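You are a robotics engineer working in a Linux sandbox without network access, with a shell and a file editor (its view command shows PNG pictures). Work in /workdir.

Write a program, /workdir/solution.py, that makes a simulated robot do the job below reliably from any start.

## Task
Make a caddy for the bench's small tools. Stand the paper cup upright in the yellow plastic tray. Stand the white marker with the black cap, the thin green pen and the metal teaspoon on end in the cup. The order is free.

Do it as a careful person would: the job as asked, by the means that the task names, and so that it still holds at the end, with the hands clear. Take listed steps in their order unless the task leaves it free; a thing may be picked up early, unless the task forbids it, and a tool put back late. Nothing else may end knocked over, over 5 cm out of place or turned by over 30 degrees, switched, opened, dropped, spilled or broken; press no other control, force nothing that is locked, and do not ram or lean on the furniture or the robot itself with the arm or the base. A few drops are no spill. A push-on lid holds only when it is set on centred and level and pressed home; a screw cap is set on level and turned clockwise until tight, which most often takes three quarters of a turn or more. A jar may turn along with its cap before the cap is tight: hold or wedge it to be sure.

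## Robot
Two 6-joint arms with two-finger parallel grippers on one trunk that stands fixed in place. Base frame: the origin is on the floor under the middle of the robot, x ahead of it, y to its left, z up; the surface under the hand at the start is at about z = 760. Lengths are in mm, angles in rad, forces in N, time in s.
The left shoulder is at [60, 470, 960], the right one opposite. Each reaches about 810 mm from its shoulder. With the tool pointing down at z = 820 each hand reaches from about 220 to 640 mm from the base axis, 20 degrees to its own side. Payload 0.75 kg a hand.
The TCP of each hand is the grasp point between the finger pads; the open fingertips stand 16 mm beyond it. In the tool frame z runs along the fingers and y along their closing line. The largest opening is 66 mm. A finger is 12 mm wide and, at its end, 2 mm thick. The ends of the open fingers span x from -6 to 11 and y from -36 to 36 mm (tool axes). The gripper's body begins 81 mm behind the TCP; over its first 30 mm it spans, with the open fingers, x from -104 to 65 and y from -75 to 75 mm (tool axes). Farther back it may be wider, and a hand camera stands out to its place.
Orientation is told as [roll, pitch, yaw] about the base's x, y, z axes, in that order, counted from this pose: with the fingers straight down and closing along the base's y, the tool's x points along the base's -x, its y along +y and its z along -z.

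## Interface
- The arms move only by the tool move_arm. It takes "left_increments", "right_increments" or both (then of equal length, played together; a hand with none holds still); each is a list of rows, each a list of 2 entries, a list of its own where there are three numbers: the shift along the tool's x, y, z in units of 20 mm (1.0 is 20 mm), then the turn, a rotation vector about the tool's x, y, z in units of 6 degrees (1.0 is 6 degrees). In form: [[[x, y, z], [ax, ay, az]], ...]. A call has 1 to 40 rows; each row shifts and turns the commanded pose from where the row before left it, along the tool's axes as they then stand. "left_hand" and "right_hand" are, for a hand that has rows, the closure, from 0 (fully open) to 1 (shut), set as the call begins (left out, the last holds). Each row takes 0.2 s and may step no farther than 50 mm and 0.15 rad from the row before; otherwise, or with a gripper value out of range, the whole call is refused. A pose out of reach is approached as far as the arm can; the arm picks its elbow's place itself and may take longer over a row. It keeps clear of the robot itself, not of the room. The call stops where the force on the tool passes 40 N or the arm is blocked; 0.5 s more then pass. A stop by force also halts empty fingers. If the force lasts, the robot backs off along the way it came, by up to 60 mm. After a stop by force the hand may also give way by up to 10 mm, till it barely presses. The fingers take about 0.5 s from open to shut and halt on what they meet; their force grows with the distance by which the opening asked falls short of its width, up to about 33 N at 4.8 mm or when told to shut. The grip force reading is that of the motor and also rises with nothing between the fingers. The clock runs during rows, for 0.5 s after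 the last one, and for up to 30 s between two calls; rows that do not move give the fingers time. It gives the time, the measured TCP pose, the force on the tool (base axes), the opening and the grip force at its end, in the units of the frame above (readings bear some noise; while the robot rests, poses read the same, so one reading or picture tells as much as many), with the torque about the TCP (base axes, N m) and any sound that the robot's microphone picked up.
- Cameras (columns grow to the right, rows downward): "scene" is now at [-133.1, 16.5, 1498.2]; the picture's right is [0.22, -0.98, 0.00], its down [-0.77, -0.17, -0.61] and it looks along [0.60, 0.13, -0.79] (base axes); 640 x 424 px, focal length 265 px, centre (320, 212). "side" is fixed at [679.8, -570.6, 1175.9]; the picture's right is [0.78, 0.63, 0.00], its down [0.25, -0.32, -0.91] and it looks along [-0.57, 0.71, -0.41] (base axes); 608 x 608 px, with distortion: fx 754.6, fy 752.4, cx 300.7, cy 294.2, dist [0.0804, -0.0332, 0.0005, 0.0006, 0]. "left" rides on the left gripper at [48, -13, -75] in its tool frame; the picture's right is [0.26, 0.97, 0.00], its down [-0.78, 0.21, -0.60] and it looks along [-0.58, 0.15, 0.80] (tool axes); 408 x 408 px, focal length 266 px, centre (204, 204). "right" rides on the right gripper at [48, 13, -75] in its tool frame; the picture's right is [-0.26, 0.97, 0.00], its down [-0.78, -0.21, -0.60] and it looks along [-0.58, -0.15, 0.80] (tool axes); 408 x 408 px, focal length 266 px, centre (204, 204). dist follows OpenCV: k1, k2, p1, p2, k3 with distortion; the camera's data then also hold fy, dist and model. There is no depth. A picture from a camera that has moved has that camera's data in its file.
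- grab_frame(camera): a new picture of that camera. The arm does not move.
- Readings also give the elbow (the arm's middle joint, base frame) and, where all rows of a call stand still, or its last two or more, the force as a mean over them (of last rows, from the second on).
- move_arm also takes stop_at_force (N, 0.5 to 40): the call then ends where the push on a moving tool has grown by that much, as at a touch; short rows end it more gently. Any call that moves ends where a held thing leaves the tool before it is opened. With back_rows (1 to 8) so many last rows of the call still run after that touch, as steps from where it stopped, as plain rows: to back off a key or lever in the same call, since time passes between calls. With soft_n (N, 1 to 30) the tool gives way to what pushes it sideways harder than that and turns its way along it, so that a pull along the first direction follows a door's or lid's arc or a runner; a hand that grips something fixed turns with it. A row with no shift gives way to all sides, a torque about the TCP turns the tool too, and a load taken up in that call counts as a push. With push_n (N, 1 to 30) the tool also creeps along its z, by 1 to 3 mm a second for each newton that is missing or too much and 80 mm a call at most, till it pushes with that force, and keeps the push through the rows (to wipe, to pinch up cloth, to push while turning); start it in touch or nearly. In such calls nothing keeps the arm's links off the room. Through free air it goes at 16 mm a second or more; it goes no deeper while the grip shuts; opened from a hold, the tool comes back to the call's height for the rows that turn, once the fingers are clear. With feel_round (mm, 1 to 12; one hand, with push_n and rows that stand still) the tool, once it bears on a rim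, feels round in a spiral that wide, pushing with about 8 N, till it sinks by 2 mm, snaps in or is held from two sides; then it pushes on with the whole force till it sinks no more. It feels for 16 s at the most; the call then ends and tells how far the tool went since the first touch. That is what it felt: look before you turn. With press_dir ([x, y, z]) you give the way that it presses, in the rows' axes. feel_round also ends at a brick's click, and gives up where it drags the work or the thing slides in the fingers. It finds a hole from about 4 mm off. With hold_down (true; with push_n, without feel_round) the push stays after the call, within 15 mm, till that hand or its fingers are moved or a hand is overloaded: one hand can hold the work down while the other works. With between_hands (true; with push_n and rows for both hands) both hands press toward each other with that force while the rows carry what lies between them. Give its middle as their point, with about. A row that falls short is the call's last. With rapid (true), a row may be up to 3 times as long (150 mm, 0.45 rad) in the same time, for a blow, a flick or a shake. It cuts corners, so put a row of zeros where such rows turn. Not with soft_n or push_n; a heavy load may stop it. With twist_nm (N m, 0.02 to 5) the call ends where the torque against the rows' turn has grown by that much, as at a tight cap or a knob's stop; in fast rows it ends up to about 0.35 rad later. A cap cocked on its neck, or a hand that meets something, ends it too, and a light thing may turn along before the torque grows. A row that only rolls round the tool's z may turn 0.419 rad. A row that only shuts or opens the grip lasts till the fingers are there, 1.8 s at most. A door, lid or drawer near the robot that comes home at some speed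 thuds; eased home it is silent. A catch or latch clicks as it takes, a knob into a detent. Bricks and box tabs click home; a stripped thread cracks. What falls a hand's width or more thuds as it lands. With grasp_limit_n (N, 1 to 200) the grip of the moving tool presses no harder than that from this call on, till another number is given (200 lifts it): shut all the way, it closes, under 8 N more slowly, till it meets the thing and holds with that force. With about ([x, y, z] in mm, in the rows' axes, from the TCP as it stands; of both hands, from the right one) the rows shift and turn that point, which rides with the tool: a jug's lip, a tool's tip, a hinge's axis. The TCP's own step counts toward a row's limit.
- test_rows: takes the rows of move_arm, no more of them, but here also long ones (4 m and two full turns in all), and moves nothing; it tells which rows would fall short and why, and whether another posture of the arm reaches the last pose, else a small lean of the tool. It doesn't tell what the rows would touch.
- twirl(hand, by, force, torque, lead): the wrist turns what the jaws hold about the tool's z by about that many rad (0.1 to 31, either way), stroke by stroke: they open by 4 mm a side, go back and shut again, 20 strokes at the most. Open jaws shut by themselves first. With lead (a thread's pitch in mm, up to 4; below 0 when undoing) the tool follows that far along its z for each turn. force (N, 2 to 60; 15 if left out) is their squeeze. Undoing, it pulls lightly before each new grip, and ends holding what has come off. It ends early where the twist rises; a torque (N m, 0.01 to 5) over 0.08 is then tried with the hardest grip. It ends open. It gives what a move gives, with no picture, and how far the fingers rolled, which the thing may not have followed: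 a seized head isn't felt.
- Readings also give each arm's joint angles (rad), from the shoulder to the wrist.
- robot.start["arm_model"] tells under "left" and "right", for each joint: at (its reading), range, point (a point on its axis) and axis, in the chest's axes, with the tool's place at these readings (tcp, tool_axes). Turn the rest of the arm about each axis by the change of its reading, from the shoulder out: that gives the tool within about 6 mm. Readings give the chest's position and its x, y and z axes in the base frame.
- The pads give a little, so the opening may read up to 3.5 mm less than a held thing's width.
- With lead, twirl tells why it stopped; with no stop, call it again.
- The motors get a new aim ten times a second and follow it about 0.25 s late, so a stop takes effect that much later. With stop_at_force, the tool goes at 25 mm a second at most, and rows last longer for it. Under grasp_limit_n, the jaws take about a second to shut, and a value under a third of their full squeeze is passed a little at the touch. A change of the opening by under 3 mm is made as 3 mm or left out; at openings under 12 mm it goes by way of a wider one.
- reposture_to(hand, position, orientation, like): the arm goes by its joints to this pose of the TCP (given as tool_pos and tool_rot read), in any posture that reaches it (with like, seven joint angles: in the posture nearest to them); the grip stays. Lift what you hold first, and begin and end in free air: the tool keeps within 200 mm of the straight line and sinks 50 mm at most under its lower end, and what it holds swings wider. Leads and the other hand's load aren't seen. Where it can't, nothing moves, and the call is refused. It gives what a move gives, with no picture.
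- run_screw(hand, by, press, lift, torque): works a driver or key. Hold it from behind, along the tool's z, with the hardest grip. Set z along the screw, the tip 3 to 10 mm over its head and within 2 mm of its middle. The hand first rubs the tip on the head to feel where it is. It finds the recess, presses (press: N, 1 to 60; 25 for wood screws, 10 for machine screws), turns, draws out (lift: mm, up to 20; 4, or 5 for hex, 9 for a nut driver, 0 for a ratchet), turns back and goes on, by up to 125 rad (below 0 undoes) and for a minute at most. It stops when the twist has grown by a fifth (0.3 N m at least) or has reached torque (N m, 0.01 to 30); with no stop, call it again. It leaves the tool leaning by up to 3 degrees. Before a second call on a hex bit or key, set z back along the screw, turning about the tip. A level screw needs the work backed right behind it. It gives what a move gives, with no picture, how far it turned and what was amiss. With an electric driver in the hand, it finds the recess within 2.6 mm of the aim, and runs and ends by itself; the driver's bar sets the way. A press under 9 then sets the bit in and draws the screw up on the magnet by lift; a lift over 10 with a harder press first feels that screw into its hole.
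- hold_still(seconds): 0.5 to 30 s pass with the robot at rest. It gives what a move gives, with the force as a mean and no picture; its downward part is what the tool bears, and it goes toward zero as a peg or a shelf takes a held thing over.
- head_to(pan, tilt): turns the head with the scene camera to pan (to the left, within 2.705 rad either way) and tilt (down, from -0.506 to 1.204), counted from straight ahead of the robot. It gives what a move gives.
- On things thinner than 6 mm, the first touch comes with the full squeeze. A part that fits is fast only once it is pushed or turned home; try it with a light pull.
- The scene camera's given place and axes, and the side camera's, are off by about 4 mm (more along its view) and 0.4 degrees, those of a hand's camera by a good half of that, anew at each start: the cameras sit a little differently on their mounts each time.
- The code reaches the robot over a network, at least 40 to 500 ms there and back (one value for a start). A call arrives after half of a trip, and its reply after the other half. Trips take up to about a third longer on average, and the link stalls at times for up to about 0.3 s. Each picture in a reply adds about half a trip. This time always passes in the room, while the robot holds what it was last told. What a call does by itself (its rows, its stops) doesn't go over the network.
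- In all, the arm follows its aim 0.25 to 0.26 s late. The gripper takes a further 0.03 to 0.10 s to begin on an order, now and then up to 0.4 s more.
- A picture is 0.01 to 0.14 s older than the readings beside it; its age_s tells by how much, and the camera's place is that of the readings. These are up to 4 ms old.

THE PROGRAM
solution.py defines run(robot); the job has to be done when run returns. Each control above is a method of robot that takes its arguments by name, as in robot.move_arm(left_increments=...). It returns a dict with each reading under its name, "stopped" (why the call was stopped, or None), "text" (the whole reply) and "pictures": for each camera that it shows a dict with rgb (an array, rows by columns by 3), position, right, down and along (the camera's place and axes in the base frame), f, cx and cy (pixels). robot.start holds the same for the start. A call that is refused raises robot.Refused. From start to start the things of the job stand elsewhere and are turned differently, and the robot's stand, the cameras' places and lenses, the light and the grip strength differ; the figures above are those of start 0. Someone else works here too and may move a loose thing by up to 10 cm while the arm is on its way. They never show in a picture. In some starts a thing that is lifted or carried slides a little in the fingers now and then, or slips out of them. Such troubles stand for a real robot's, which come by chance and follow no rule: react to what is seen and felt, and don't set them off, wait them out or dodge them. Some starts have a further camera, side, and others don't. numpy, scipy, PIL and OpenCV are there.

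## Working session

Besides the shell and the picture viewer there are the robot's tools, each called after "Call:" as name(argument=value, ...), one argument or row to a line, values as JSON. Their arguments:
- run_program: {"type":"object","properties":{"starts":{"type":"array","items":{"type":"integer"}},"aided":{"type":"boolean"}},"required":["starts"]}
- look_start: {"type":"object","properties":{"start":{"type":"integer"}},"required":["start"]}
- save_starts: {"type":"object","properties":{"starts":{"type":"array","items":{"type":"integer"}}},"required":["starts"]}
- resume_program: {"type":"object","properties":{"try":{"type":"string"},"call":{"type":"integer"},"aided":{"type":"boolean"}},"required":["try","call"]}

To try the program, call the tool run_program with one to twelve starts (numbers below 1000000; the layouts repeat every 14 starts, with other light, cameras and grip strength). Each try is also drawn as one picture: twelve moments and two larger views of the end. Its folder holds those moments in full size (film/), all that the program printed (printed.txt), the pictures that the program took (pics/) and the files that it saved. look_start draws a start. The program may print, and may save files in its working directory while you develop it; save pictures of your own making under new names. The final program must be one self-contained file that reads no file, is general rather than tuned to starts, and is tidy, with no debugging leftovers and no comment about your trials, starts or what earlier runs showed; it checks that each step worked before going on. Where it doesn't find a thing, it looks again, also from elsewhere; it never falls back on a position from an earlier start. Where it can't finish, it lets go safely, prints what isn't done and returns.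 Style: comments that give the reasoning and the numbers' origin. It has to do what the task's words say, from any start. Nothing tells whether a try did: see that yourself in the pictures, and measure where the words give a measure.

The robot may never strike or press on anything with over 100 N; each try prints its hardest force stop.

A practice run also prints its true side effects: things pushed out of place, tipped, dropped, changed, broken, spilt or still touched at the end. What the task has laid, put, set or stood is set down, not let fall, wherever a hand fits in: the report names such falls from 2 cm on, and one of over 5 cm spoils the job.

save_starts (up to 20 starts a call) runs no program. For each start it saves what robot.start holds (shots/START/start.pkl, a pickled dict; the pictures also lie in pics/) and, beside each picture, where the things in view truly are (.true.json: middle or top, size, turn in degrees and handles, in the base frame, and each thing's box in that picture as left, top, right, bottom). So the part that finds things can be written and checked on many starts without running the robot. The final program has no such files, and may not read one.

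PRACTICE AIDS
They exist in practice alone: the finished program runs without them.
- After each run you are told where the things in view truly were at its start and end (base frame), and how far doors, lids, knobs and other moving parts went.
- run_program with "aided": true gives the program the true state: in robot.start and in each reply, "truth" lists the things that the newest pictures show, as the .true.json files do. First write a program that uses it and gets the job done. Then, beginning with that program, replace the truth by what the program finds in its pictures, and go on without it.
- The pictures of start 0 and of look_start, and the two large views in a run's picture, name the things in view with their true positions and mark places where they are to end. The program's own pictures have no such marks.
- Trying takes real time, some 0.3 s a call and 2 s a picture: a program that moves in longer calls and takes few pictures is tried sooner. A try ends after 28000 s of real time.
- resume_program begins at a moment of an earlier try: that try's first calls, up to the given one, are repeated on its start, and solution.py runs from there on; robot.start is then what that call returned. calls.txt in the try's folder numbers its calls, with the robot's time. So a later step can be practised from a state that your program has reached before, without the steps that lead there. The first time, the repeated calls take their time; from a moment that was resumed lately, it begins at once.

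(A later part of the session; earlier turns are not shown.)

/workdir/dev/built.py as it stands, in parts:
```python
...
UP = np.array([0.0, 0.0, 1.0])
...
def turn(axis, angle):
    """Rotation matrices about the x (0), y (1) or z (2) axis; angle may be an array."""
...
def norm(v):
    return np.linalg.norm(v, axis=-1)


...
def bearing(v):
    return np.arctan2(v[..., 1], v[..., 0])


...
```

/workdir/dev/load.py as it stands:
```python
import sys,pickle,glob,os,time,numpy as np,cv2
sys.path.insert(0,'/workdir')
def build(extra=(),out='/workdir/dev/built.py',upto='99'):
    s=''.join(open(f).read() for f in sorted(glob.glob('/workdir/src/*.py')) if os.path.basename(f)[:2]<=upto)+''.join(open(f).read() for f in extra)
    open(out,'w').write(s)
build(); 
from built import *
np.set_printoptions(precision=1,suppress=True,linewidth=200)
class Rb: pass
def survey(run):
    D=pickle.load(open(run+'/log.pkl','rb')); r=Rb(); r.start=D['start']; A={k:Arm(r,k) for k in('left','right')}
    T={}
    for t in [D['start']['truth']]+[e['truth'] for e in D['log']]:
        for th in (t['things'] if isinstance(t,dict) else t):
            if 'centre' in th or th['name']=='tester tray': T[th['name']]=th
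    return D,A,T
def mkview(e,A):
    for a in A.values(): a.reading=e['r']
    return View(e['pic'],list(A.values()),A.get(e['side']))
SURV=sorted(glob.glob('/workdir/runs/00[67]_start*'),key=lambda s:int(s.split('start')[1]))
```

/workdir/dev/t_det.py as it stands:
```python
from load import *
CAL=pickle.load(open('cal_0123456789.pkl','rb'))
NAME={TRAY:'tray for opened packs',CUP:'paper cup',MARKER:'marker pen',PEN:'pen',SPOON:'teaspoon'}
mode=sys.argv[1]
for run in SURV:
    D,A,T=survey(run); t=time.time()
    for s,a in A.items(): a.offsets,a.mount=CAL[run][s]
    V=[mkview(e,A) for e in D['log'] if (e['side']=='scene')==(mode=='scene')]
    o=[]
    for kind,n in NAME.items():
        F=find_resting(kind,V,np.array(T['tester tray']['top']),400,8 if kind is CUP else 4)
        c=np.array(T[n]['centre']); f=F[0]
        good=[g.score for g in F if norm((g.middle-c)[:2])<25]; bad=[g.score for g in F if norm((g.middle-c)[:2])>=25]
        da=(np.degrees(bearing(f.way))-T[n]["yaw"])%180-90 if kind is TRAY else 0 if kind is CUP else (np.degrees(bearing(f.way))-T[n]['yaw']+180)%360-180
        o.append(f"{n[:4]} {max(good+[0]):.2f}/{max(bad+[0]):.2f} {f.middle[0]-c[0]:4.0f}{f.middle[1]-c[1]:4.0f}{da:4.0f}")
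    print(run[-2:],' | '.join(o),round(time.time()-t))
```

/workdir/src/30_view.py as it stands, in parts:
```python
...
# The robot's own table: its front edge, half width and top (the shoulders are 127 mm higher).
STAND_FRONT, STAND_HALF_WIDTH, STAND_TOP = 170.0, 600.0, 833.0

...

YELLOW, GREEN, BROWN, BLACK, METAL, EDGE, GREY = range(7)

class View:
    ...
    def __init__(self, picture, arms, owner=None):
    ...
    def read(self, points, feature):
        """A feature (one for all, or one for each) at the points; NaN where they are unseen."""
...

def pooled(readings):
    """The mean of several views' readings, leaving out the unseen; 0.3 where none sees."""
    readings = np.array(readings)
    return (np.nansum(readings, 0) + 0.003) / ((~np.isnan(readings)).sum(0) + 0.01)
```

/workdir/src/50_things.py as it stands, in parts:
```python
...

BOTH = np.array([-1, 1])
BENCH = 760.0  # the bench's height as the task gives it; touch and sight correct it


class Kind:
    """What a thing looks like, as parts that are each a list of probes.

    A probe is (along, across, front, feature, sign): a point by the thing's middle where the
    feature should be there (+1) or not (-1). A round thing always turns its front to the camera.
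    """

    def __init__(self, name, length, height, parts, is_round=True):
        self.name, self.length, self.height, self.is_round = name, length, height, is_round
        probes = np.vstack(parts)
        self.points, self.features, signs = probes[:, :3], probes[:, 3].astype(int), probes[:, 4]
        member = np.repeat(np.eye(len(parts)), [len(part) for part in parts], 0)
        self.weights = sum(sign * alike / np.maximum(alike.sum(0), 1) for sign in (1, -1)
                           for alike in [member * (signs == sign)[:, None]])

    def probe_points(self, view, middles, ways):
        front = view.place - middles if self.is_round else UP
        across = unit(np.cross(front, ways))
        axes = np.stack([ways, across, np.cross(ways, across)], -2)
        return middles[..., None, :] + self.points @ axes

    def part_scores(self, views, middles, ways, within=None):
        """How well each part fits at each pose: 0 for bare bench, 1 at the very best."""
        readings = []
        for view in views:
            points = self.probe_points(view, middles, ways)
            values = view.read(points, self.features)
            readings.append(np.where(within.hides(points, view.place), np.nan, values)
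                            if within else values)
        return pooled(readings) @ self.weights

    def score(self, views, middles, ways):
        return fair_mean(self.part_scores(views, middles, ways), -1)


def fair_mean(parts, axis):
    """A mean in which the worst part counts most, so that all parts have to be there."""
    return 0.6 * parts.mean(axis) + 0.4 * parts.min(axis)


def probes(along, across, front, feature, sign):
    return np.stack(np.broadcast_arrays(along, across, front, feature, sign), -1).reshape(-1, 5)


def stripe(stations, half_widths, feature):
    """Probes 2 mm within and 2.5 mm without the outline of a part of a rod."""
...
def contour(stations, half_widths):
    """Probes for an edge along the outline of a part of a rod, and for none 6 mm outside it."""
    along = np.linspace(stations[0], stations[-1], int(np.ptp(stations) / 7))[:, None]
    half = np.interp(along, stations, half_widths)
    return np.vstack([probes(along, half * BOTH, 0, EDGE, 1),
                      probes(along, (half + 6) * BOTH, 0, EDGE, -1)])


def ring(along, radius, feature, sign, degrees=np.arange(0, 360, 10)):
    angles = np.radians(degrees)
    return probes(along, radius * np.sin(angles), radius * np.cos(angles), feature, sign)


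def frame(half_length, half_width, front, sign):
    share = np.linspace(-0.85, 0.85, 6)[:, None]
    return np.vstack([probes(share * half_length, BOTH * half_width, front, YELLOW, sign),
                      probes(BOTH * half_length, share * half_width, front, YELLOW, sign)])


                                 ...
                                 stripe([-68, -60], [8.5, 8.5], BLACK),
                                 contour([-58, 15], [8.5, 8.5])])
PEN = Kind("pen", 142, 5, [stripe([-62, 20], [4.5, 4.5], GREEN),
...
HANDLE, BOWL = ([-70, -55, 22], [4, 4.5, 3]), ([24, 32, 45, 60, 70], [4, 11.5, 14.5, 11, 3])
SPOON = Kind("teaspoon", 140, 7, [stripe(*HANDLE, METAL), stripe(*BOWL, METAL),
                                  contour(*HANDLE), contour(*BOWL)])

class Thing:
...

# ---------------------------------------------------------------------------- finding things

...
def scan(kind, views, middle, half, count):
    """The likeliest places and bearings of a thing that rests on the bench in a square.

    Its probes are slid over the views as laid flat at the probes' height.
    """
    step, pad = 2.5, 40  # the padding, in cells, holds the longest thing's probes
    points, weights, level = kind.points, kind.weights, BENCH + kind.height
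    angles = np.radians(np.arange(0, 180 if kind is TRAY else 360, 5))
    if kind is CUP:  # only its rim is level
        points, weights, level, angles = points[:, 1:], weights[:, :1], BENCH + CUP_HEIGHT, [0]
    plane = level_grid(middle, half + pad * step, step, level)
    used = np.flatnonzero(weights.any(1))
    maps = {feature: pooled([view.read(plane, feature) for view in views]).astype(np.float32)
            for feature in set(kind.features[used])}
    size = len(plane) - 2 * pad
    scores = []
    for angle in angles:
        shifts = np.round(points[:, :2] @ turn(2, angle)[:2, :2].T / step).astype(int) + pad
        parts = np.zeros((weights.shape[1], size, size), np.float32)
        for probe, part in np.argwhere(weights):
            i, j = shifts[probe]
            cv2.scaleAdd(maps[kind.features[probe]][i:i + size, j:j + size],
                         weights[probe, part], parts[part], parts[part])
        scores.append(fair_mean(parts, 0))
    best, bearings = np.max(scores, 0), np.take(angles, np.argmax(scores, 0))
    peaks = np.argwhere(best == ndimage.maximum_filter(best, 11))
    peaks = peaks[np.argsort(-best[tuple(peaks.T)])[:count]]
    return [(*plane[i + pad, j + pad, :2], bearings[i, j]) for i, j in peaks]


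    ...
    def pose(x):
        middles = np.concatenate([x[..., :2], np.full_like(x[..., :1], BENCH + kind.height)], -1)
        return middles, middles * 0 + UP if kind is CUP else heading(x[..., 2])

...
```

View /workdir/v/a.png

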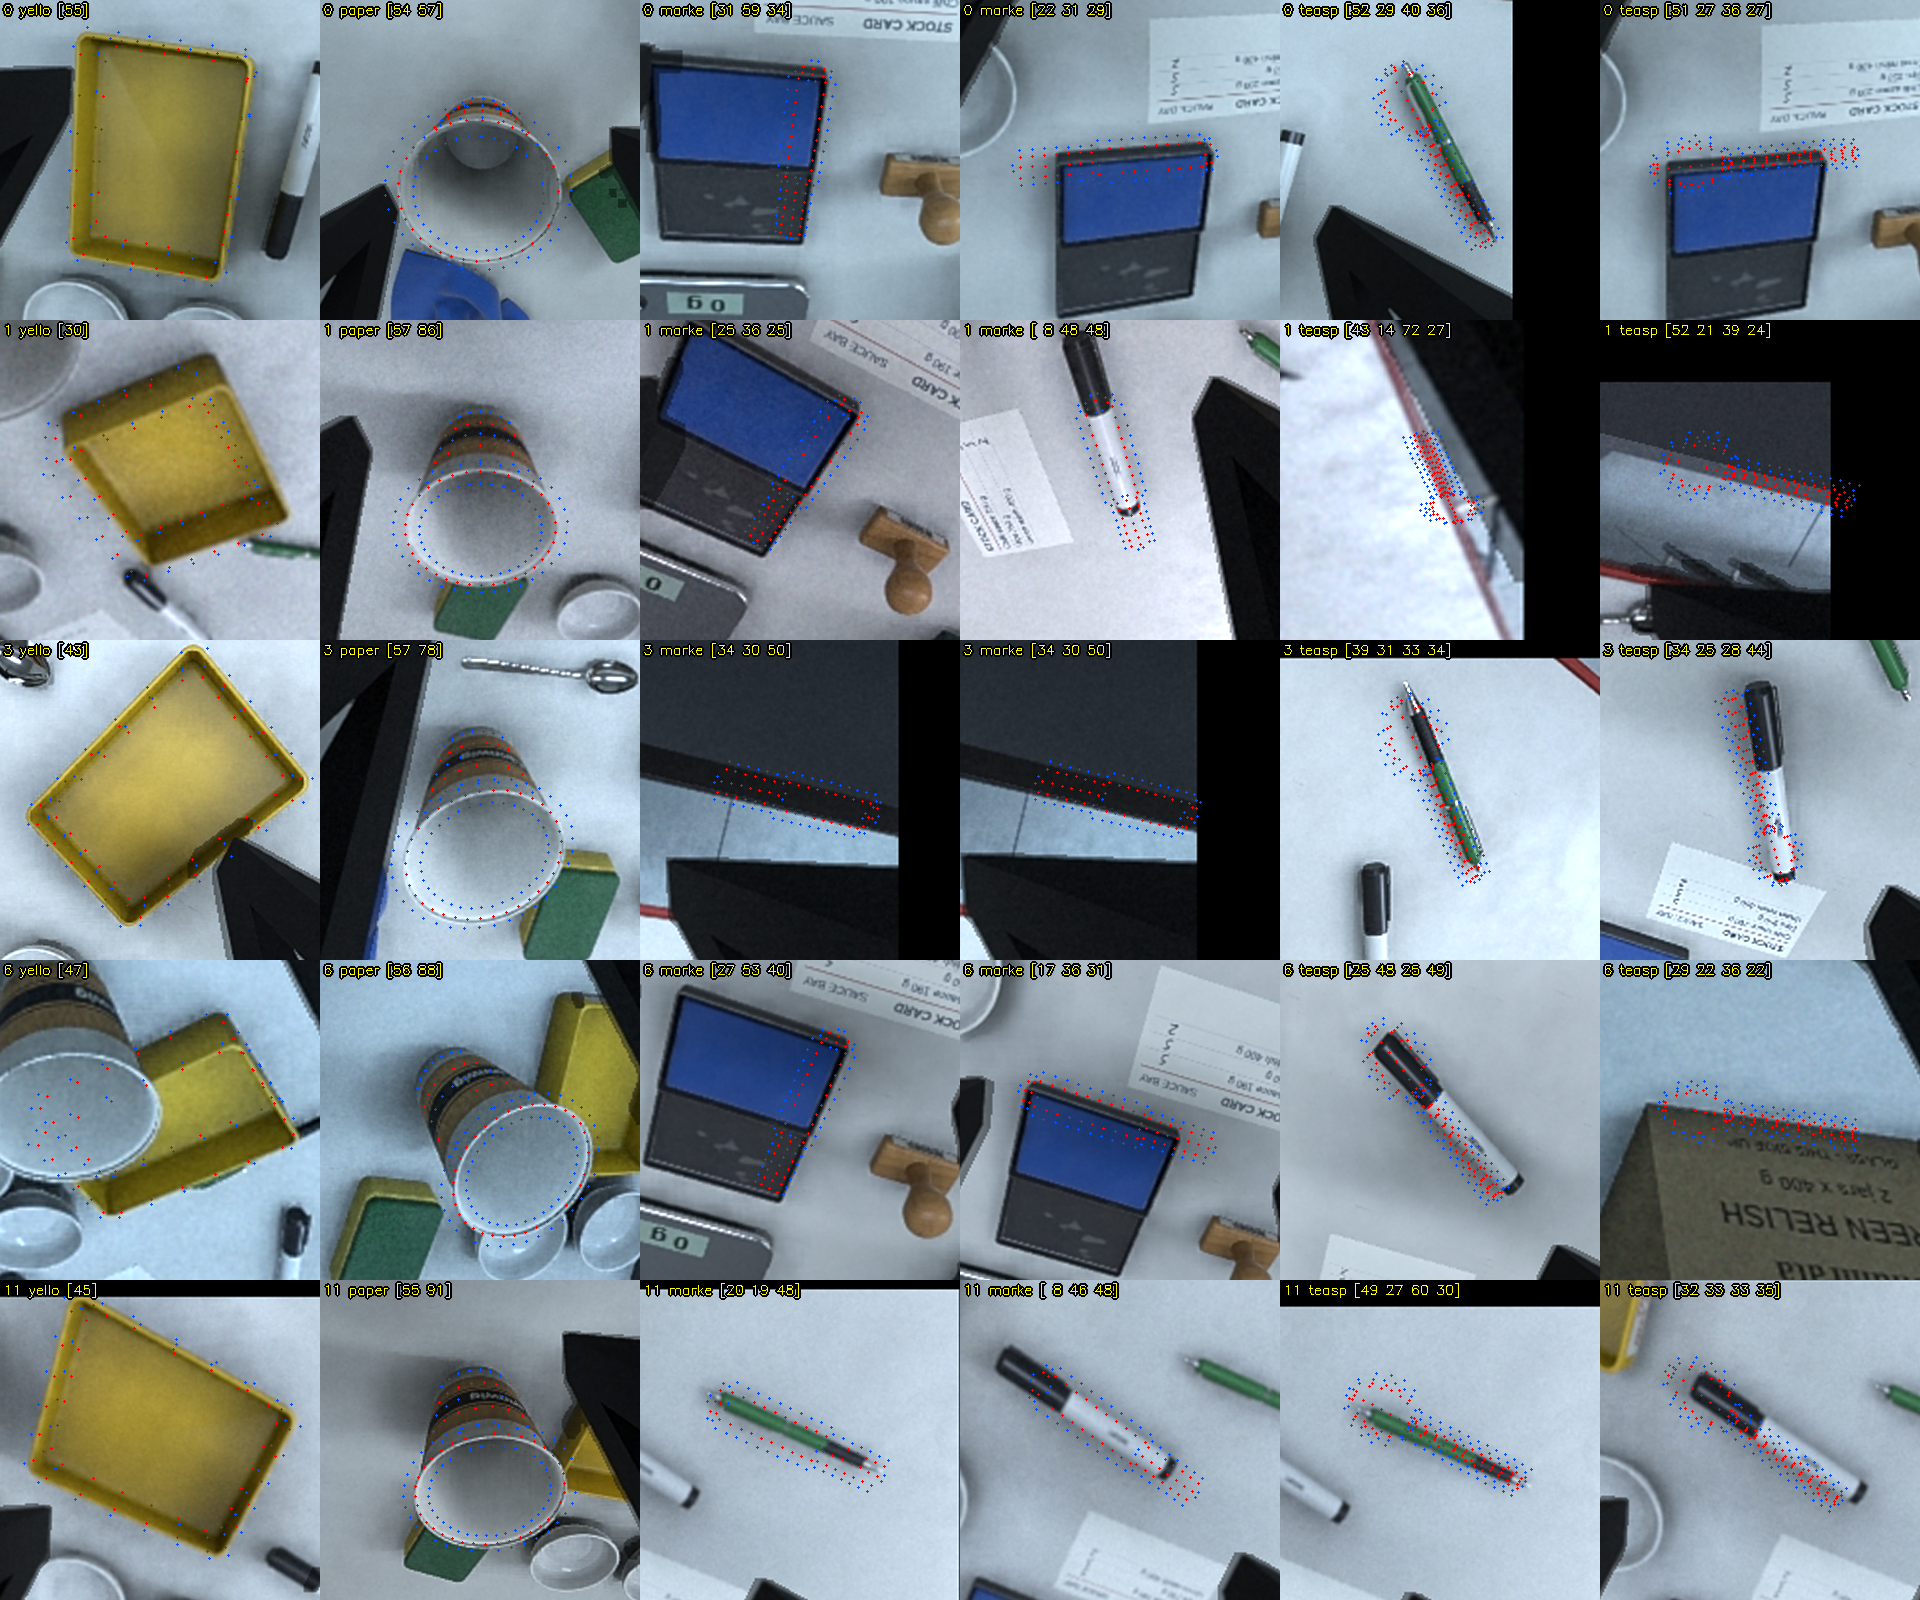

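```bash
cd /workdir && python - <<'E'
s=open('src/30_view.py').read()
s=s.replace("YELLOW, GREEN, BROWN, BLACK, METAL, EDGE, GREY = range(7)","YELLOW, GREEN, BROWN, BLACK, METAL, COLOUR, EDGE, GREY = range(8)")
s=s.replace('''            metal,
''','''            metal,
            1 - plain,
''')
s=s.replace("170.0, 600.0, 833.0","175.0, 600.0, 833.0")
a=s.index('def pooled')
s=s[:a]+'''def pooled(views, places, feature, within=None):
    """A feature's mean over the views at places(view); 0.3, a doubt, where none of them sees.

    Near views count most. Within a cup, its wall hides some of the points.
    """
    total, weight = 0.3e-6, 1e-6
    for view in views:
        points = places(view)
        values = view.read(points, feature)
        seen = np.isfinite(values)
        if within:
            seen &= within.shows(points, view.place)
        share = seen * (100 / norm(points - view.place)) ** 4
        total, weight = total + share * np.nan_to_num(values), weight + share
    return total / weight
'''
open('src/30_view.py','w').write(s)
s=open('src/50_things.py').read()
a=s.index('    def __init__(self, name, length'); b=s.index('    def probe_points')
s=s[:a]+'''    def __init__(self, name, length, height, parts, veto=np.zeros((0, 5)), is_round=True):
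        self.name, self.length, self.height, self.is_round = name, length, height, is_round
        table = np.vstack(parts + [veto])
        self.points, self.features, signs = table[:, :3], table[:, 3].astype(int), table[:, 4]
        member = np.repeat(np.eye(len(parts) + 1), [len(part) for part in parts + [veto]], 0)
        weights = sum(sign * alike / np.maximum(alike.sum(0), 1) for sign in (1, -1)
                      for alike in [member * (signs == sign)[:, None]])
        self.weights = weights[:, :-1] + weights[:, -1:]  # the veto counts against every part

'''+s[b:]
a=s.index('        readings = []'); b=s.index('    def score(self')
s=s[:a]+'''        places = functools.partial(self.probe_points, middles=middles, ways=ways)
        return pooled(views, places, self.features, within) @ self.weights

'''+s[b:]
s=s.replace("pooled([view.read(plane, feature) for view in views])","pooled(views, lambda view: plane, feature)")
s=s.replace("contour([-58, 15], [8.5, 8.5])])","""contour([-58, 15], [8.5, 8.5])],
              veto=probes(np.linspace(-55, 12, 6)[:, None, None], 4 * BOTH[:, None], 0,
                          np.array([COLOUR, BLACK]), -1))""")
s=s.replace("contour(*HANDLE), contour(*BOWL)])","""contour(*HANDLE), contour(*BOWL)],
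             veto=probes(np.linspace(-60, 60, 7)[:, None], 4 * BOTH, 0, COLOUR, -1))""")
open('src/50_things.py','w').write(s)
E
cd dev && python t_det.py hand && python t_det.py scene
```

```text
t0 tray 0.57/0.30   -2   4   1 | pape 0.55/0.07   -1   4   0 | mark 0.65/0.29   -2   5   0 | pen 0.92/0.29   -5   5  -1 | teas 0.62/0.33   -1   3   1 9
t1 tray 0.31/0.21   19  16   0 | pape 0.67/0.07    2   1   0 | mark 0.60/0.28   18   9   0 | pen 0.86/0.32   14   5   2 | teas 0.64/0.29    1   1  -1 9
t2 tray 0.48/0.24    1   3  -1 | pape 0.67/0.08    2   2   0 | mark 0.51/0.26   -0   4   0 | pen 0.84/0.31   -1   3   1 | teas 0.63/0.27    1   2   1 9
t3 tray 0.45/0.22   13  -6  -1 | pape 0.62/0.10    9  -7   0 | mark 0.57/0.28   20  -4  -2 | pen 0.90/0.28   18  -2  -1 | teas 0.67/0.31    9  -5  -2 9
t4 tray 0.57/0.29   -3   2  -0 | pape 0.45/0.07   -3   4   0 | mark 0.57/0.30   -4   0   0 | pen 0.91/0.30   -1  -2   1 | teas 0.60/0.39   -1   5  -1 8
t5 tray 0.49/0.27   -2   4   0 | pape 0.56/0.09    2   8   0 | mark 0.61/0.31   -3   6   1 | pen 0.91/0.31   -7   3   1 | teas 0.69/0.34    2   8   0 8
t6 tray 0.53/0.28   -5  -5  -0 | pape 0.65/0.06   -7  -4   0 | mark 0.57/0.28   -1  -4  -1 | pen 0.89/0.26   -4  -7  -0 | teas 0.55/0.35   -6  -2   0 9
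t7 tray 0.47/0.23   -3  -5  -1 | pape 0.50/0.05   -4  -4   0 | mark 0.48/0.25   -6  -1  -2 | pen 0.74/0.27   -1  -2  -1 | teas 0.50/0.33   -1  -0  -0 9
t8 tray 0.43/0.24    9  -1  -1 | pape 0.70/0.07    8  -3   0 | mark 0.57/0.29   13  -1  -0 | pen 0.88/0.29   10  -3  -1 | teas 0.55/0.34    8  -0   0 9
t9 tray 0.47/0.21   -7  -7  -1 | pape 0.58/0.07    1  -3   0 | mark 0.57/0.25   -3  -6  -2 | pen 0.85/0.29   -3  -5  -2 | teas 0.54/0.31    2  -2  -1 9
10 tray 0.63/0.37   -6   1  -0 | pape 0.64/0.08   -6   1   0 | mark 0.51/0.23   -1   4  -0 | pen 0.95/0.29   -5   1  -0 | teas 0.56/0.30  -12   9   2 5
11 tray 0.51/0.26   -1   1   0 | pape 0.64/0.07    1   2   0 | mark 0.55/0.25   -0   4  -0 | pen 0.87/0.27   -4   2   0 | teas 0.67/0.38    2   0   1 9
12 tray 0.55/0.29    6  -3  -0 | pape 0.20/0.09    5  -1   0 | mark 0.61/0.30    6  -0  -0 | pen 0.89/0.29    7  -3   0 | teas 0.39/0.38    6  -1   0 7
13 tray 0.56/0.29   -6  -8  -2 | pape 0.47/0.08   -8  -4   0 | mark 0.58/0.29   -4 -12  -2 | pen 0.93/0.29   -2  -7  -2 | teas 0.57/0.34   -6  -4  -1 8
t0 tray 0.30/0.21   19  -5  -1 | pape 0.50/0.09    6  -6   0 | mark 0.52/0.35    8  -1  -2 | pen 0.62/0.21    7   1  -1 | teas 0.46/0.30    4  -5   2 1
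t1 tray 0.43/0.26    3  -6   1 | pape 0.63/0.16    7  -6   0 | mark 0.48/0.24    2  -2   1 | pen 0.67/0.21    1  -6   1 | teas 0.60/0.32    5  -6  -2 1
t2 tray 0.45/0.00    3   3  -0 | pape 0.57/0.08    4   2   0 | mark 0.43/0.25    8   6  -1 | pen 0.43/0.20    5   4  -1 | teas 0.44/0.25    6   2  -1 1
t3 tray 0.21/0.00   13   1  -0 | pape 0.34/0.06    2   2   0 | mark 0.24/0.22    3   3   0 | pen 0.52/0.21    5   4  -0 | teas 0.51/0.35    3   3  -3 1
t4 tray 0.34/0.25   15   0   0 | pape 0.51/0.23    4  -0   0 | mark 0.45/0.26    3   1   0 | pen 0.81/0.28    5   1   0 | teas 0.58/0.30    6   0  -1 1
t5 tray 0.33/0.00   -8  -3   0 | pape 0.42/0.20   -3  -3   0 | mark 0.44/0.28   -2   2  -1 | pen 0.45/0.17   -1  -2  -1 | teas 0.47/0.39   -2   0  -3 1
t6 tray 0.39/0.22   -8   4   1 | pape 0.49/0.20   -4   5   0 | mark 0.37/0.22   -3  10   1 | pen 0.66/0.24   -3   4  -0 | teas 0.55/0.23    1   7   0 1
t7 tray 0.30/0.20   14  -6   0 | pape 0.43/0.20   -2  -3   0 | mark 0.43/0.21    1  -1  -1 | pen 0.51/0.24    2  -3  -1 | teas 0.46/0.32    3   2   6 1
t8 tray 0.44/0.26   11  -1   1 | pape 0.53/0.12   13  -3   0 | mark 0.31/0.20   21   2   1 | pen 0.73/0.22   14  -2   1 | teas 0.53/0.23   14  -2  -0 1
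t9 tray 0.34/0.19   -3   5  -1 | pape 0.53/0.11    0   4   0 | mark 0.52/0.32    0   9  -2 | pen 0.59/0.25    2  10  -1 | teas 0.49/0.29   -1   5  -2 1
10 tray 0.35/0.11   -3 -18   0 | pape 0.44/0.06    1 -12   0 | mark 0.21/0.24 -103 193   3 | pen 0.55/0.22    2 -11   1 | teas 0.00/0.36 -410 -70 177 1
11 tray 0.35/0.00    1   3   1 | pape 0.48/0.08    1   2   0 | mark 0.23/0.18    1   6   4 | pen 0.48/0.21    0   7   0 | teas 0.43/0.34   -1   4   2 1
12 tray 0.30/0.24   18  -8  -0 | pape 0.48/0.09    4  -9   0 | mark 0.41/0.21    7  -2   1 | pen 0.44/0.23    8  -4  -1 | teas 0.46/0.35   11 -12   1 1
13 tray 0.20/0.29   25   4  -0 | pape 0.56/0.10   10   5   0 | mark 0.49/0.24    5   7  -1 | pen 0.69/0.32   10   9   0 | teas 0.48/0.27    8   7  -2 1
```

```bash
cd /workdir
python - <<'E'
s=open('src/50_things.py').read()
a=s.index('    def __init__(self, name, length'); b=s.index('        table = np.vstack')
s=s[:a]+'''    def __init__(self, name, stations, radii, height, least, parts, veto=np.zeros((0, 5))):
        self.name, self.stations, self.radii = name, stations, radii  # its radius along it
        self.length = stations[-1] - stations[0]
        self.height = height  # of its middle over the bench, at rest
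        self.least = least  # the score that tells it from its look-alikes
'''+s[b:]
s=s.replace("front = view.place - middles if self.is_round else UP","front = UP if self is TRAY else view.place - middles")
s=s.replace("A round thing always turns its front to the camera.","All but the tray are round, and turn\n    their front to the camera.")
a=s.index('    def part_scores'); b=s.index('def fair_mean')
s=s[:a]+'''    def readings(self, views, middles, ways, unseen, within=None):
        places = functools.partial(self.probe_points, middles=middles, ways=ways)
        return pooled(views, places, self.features, unseen, within)

    def score(self, views, middles, ways):
        """How well the whole thing fits at each pose: 0 for bare bench, 1 at the very best."""
        return fair_mean(self.readings(views, middles, ways, DOUBT) @ self.weights, -1)

    def part_score(self, views, middles, ways, within=None):
        """The same for a thing that is partly hidden: only what can be seen of it counts."""
        values = self.readings(views, middles, ways, np.nan, within)
        weights = self.weights.mean(1)
        seen = np.isfinite(values)
        shown = seen @ np.maximum(weights, 0)
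        # Probes against count as much as those for, also where most of them are hidden.
        against = np.nan_to_num(values) @ np.minimum(weights, 0)
        against *= shown * np.minimum(weights, 0).sum() / (seen @ np.minimum(weights, 0) - 1e-6)
        return (np.nan_to_num(values) @ np.maximum(weights, 0) + against) / (0.7 * shown + 0.3)


'''+s[b:]
a=s.index('def frame('); b=s.index('# ---------------------------------------------------------------------------- finding')
s=s[:a]+'''def frame(beyond, front, feature, sign):
    """Probes along the tray's four sides, so far beyond its rim."""
    share, (length, width) = np.linspace(-0.85, 0.85, 6)[:, None], TRAY_HALF + beyond
    return np.vstack([probes(share * length, BOTH * width, front, feature, sign),
                      probes(BOTH * length, share * width, front, feature, sign)])


# All sizes are measured on the things. A rod's way points to its cap, point or bowl, the
# cup's to its mouth, the tray's along its length.
TRAY_HALF, TRAY_HEIGHT, TRAY_FLOOR = np.array([75.0, 55.0]), 35.0, 4.0
CUP_FOOT, CUP_RIM, CUP_HEIGHT, CUP_FLOOR = 29.0, 44.0, 112.0, 5.0
CUP_TAPER = (CUP_RIM - CUP_FOOT) / CUP_HEIGHT


def cup_radius(along):
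    """The cup's radius at a distance from its middle toward its mouth."""
    return (CUP_FOOT + CUP_RIM) / 2 + CUP_TAPER * along


def sleeve(alongs, sign):
    return np.vstack([ring(along, cup_radius(along), BROWN, sign, np.arange(-45, 46, 15))
                      for along in alongs])


# The tray: yellow up to its outline, at its rim and its foot, and an edge along the rim.
TRAY = Kind("yellow tray", [-75, 75], [55, 55], TRAY_HEIGHT / 2, 0.3, [
    np.vstack([frame(-2.5, 17, YELLOW, 1), frame(2.5, 17, YELLOW, -1),
               frame(-5.5, -16, YELLOW, 1), frame(-0.5, -16, YELLOW, -1)]),
    np.vstack([frame(-1, 17, EDGE, 1), frame(5, 17, EDGE, -1), frame(-8, 17, EDGE, -1)])])
# The cup: a thin round rim, and a brown sleeve with a dark band that no dish has.
CUP = Kind("paper cup", [-56, 56], [CUP_FOOT, CUP_RIM], CUP_HEIGHT / 2, 0.2, [
    np.vstack([ring(55, CUP_RIM, EDGE, 1), ring(55, CUP_RIM + 7, EDGE, -1),
               ring(55, CUP_RIM - 8, EDGE, -1)]),
    np.vstack([sleeve([-20, 20], 1), sleeve([-45, 0, 45], -1)])])
# The marker: a black cap and tail, and between them a body that is as white as the bench.
MARKER = Kind("marker", [-67.5, 67.5], [9, 9], 9, 0.38, [
    stripe([17, 67], [9, 9], BLACK), stripe([-68, -60], [8.5, 8.5], BLACK),
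    contour([-58, 15], [8.5, 8.5])],
    probes(np.linspace(-55, 12, 6)[:, None, None], 4 * BOTH[:, None], 0, [COLOUR, BLACK], -1))
PEN = Kind("pen", [-71, -62, 53, 71], [3, 5, 5, 1], 5, 0.45, [
    stripe([-62, 20], [4.5, 4.5], GREEN), stripe([20, 53], [4.5, 4.5], BLACK)])
HANDLE, BOWL = ([-70, -55, 22], [4, 4.5, 3]), ([24, 32, 45, 60, 70], [4, 11.5, 14.5, 11, 3])
SPOON = Kind("teaspoon", HANDLE[0] + BOWL[0], HANDLE[1] + BOWL[1], 7, 0.42, [
    stripe(*HANDLE, METAL), stripe(*BOWL, METAL), contour(*HANDLE), contour(*BOWL)],
    probes(np.linspace(-60, 60, 7)[:, None], 4 * BOTH, 0, COLOUR, -1))
RODS = (SPOON, MARKER, PEN)  # the widest goes first, while the cup has most room


class Thing:
    """A thing of some kind, at a pose."""

    def __init__(self, kind, middle, way, score=0.0):
        self.kind, self.middle, self.way, self.score = kind, middle, way, score

    def at(self, along):
        return self.middle + np.multiply.outer(along, self.way)

    def moved(self, pos, rot):
        return Thing(self.kind, pos + rot @ self.middle, rot @ self.way, self.score)

    def seen_from(self, pos, rot):
        """Its pose in the axes of a tool."""
        return self.moved(-rot.T @ pos, rot.T)

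    def balls(self):
        along = np.linspace(self.kind.stations[0] + 4, self.kind.stations[-1] - 4, 14)
        return self.at(along), np.interp(along, self.kind.stations, self.kind.radii)

    def along_and_off(self, points):
        along = (points - self.middle) @ self.way
        return along, norm(points - self.at(along))

    def distance(self, points):
        """From its surface; the cup and the tray count as their walls alone."""
        if self.kind is TRAY:
            local = (points - self.middle) @ turn(2, bearing(self.way))
            wall = abs((abs(local[..., :2]) - TRAY_HALF).max(-1) + 2)
            return np.hypot(wall, np.maximum(local[..., 2] - TRAY_HEIGHT / 2, 0)) - 2
        along, off = self.along_and_off(points)
        radius = np.interp(along, self.kind.stations, self.kind.radii)
        beyond = abs(along) - self.kind.length / 2
        if self.kind is CUP:
            return np.hypot(off - radius, np.maximum(beyond, 0)) - 1
        return np.hypot(off, np.maximum(beyond + radius, 0)) - radius

    def shows(self, points, eye):
        """Which of the points in or over this cup can be seen from the eye."""
        along, eye_along = (points - self.middle) @ self.way, (eye - self.middle) @ self.way
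        share = (CUP_HEIGHT / 2 - along) / np.maximum(eye_along - along, 1)
        crossing = points + share[..., None] * (eye - points)
        return (share < 0) | (self.along_and_off(crossing)[1] < CUP_RIM - 3)


'''+s[b:]
s=s.replace("BOTH = np.array([-1, 1])\n","BOTH = np.array([-1, 1])\nDOUBT = 0.3  # what a feature counts where no view shows it\n")
s=s.replace("pooled(views, lambda view: plane, feature)","pooled(views, lambda view: plane, feature, DOUBT)")
open('src/50_things.py','w').write(s)
s=open('src/30_view.py').read()
a=s.index('def pooled')
s=s[:a]+'''def pooled(views, places, feature, unseen, within=None):
    """A feature's mean over the views at places(view), or unseen where none of them sees.

    Near views count most. Within a cup, its wall hides some of the points.
    """
    total = weight = 0
    for view in views:
        points = places(view)
        values = view.read(points, feature)
        seen = np.isfinite(values)
        if within:
            seen &= within.shows(points, view.place)
        share = seen * (100 / norm(points - view.place)) ** 4
        total, weight = total + share * np.nan_to_num(values), weight + share
    return np.where(weight > 0, total / (weight + 1e-12), unseen)
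'''
open('src/30_view.py','w').write(s)
E
cd dev && python t_det.py scene | cut -c1-70 && python t_det.py hand | cut -c1-70
```

```text
t0 tray 0.31/0.19    2  -3   4 | pape 0.51/0.09    6  -6   0 | mark 0.
t1 tray 0.40/0.16    2  -5  -0 | pape 0.63/0.17    7  -6   0 | mark 0.
t2 tray 0.30/0.00    2   2   3 | pape 0.58/0.09    4   2   0 | mark 0.
t3 tray 0.28/0.16    1   4  -2 | pape 0.35/0.06    2   2   0 | mark 0.
t4 tray 0.42/0.24    2   1   0 | pape 0.52/0.23    4  -0   0 | mark 0.
t5 tray 0.29/0.15   -6  -1  -1 | pape 0.42/0.20   -3  -3   0 | mark 0.
t6 tray 0.29/0.00   -6   6   1 | pape 0.49/0.21   -4   5   0 | mark 0.
t7 tray 0.29/0.20   -6  -4  -3 | pape 0.44/0.21   -2  -3   0 | mark 0.
t8 tray 0.35/0.16    9  -3   1 | pape 0.53/0.12   13  -3   0 | mark 0.
t9 tray 0.32/0.16   -2   5  -1 | pape 0.53/0.11    0   4   0 | mark 0.
10 tray 0.19/0.22  -12 -26  -2 | pape 0.44/0.06    1 -12   0 | mark 0.
11 tray 0.27/0.20   -1   4   3 | pape 0.49/0.08    1   2   0 | mark 0.
12 tray 0.32/0.12    6  -7  -3 | pape 0.48/0.09    4  -9   0 | mark 0.
13 tray 0.36/0.21    5   6   1 | pape 0.56/0.10   10   5   0 | mark 0.
t0 tray 0.56/0.29   -3   4   1 | pape 0.55/0.07   -1   4   0 | mark 0.
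t1 tray 0.42/0.25   17   4   1 | pape 0.67/0.07    2   1   0 | mark 0.
t2 tray 0.51/0.10    2   3   0 | pape 0.67/0.08    2   2   0 | mark 0.
t3 tray 0.47/0.19   13  -6  -1 | pape 0.62/0.10    9  -7   0 | mark 0.
t4 tray 0.53/0.23   -4   1  -0 | pape 0.45/0.07   -3   4   0 | mark 0.
t5 tray 0.46/0.23   -3   2   0 | pape 0.56/0.09    2   8   0 | mark 0.
t6 tray 0.46/0.24   -6  -6  -0 | pape 0.65/0.06   -7  -4   0 | mark 0.
t7 tray 0.47/0.23   -5  -4  -1 | pape 0.50/0.05   -4  -4   0 | mark 0.
t8 tray 0.44/0.20    9  -1  -1 | pape 0.70/0.07    8  -3   0 | mark 0.
t9 tray 0.43/0.19   -8  -8  -1 | pape 0.58/0.07    1  -3   0 | mark 0.
10 tray 0.55/0.26   -5  -1  -0 | pape 0.64/0.08   -6   1   0 | mark 0.
11 tray 0.50/0.24    0   0   0 | pape 0.64/0.07    1   2   0 | mark 0.
12 tray 0.44/0.15    6  -6  -1 | pape 0.20/0.09    5  -1   0 | mark 0.
13 tray 0.52/0.25   -7  -9  -2 | pape 0.47/0.08   -8  -4   0 | mark 0.
```

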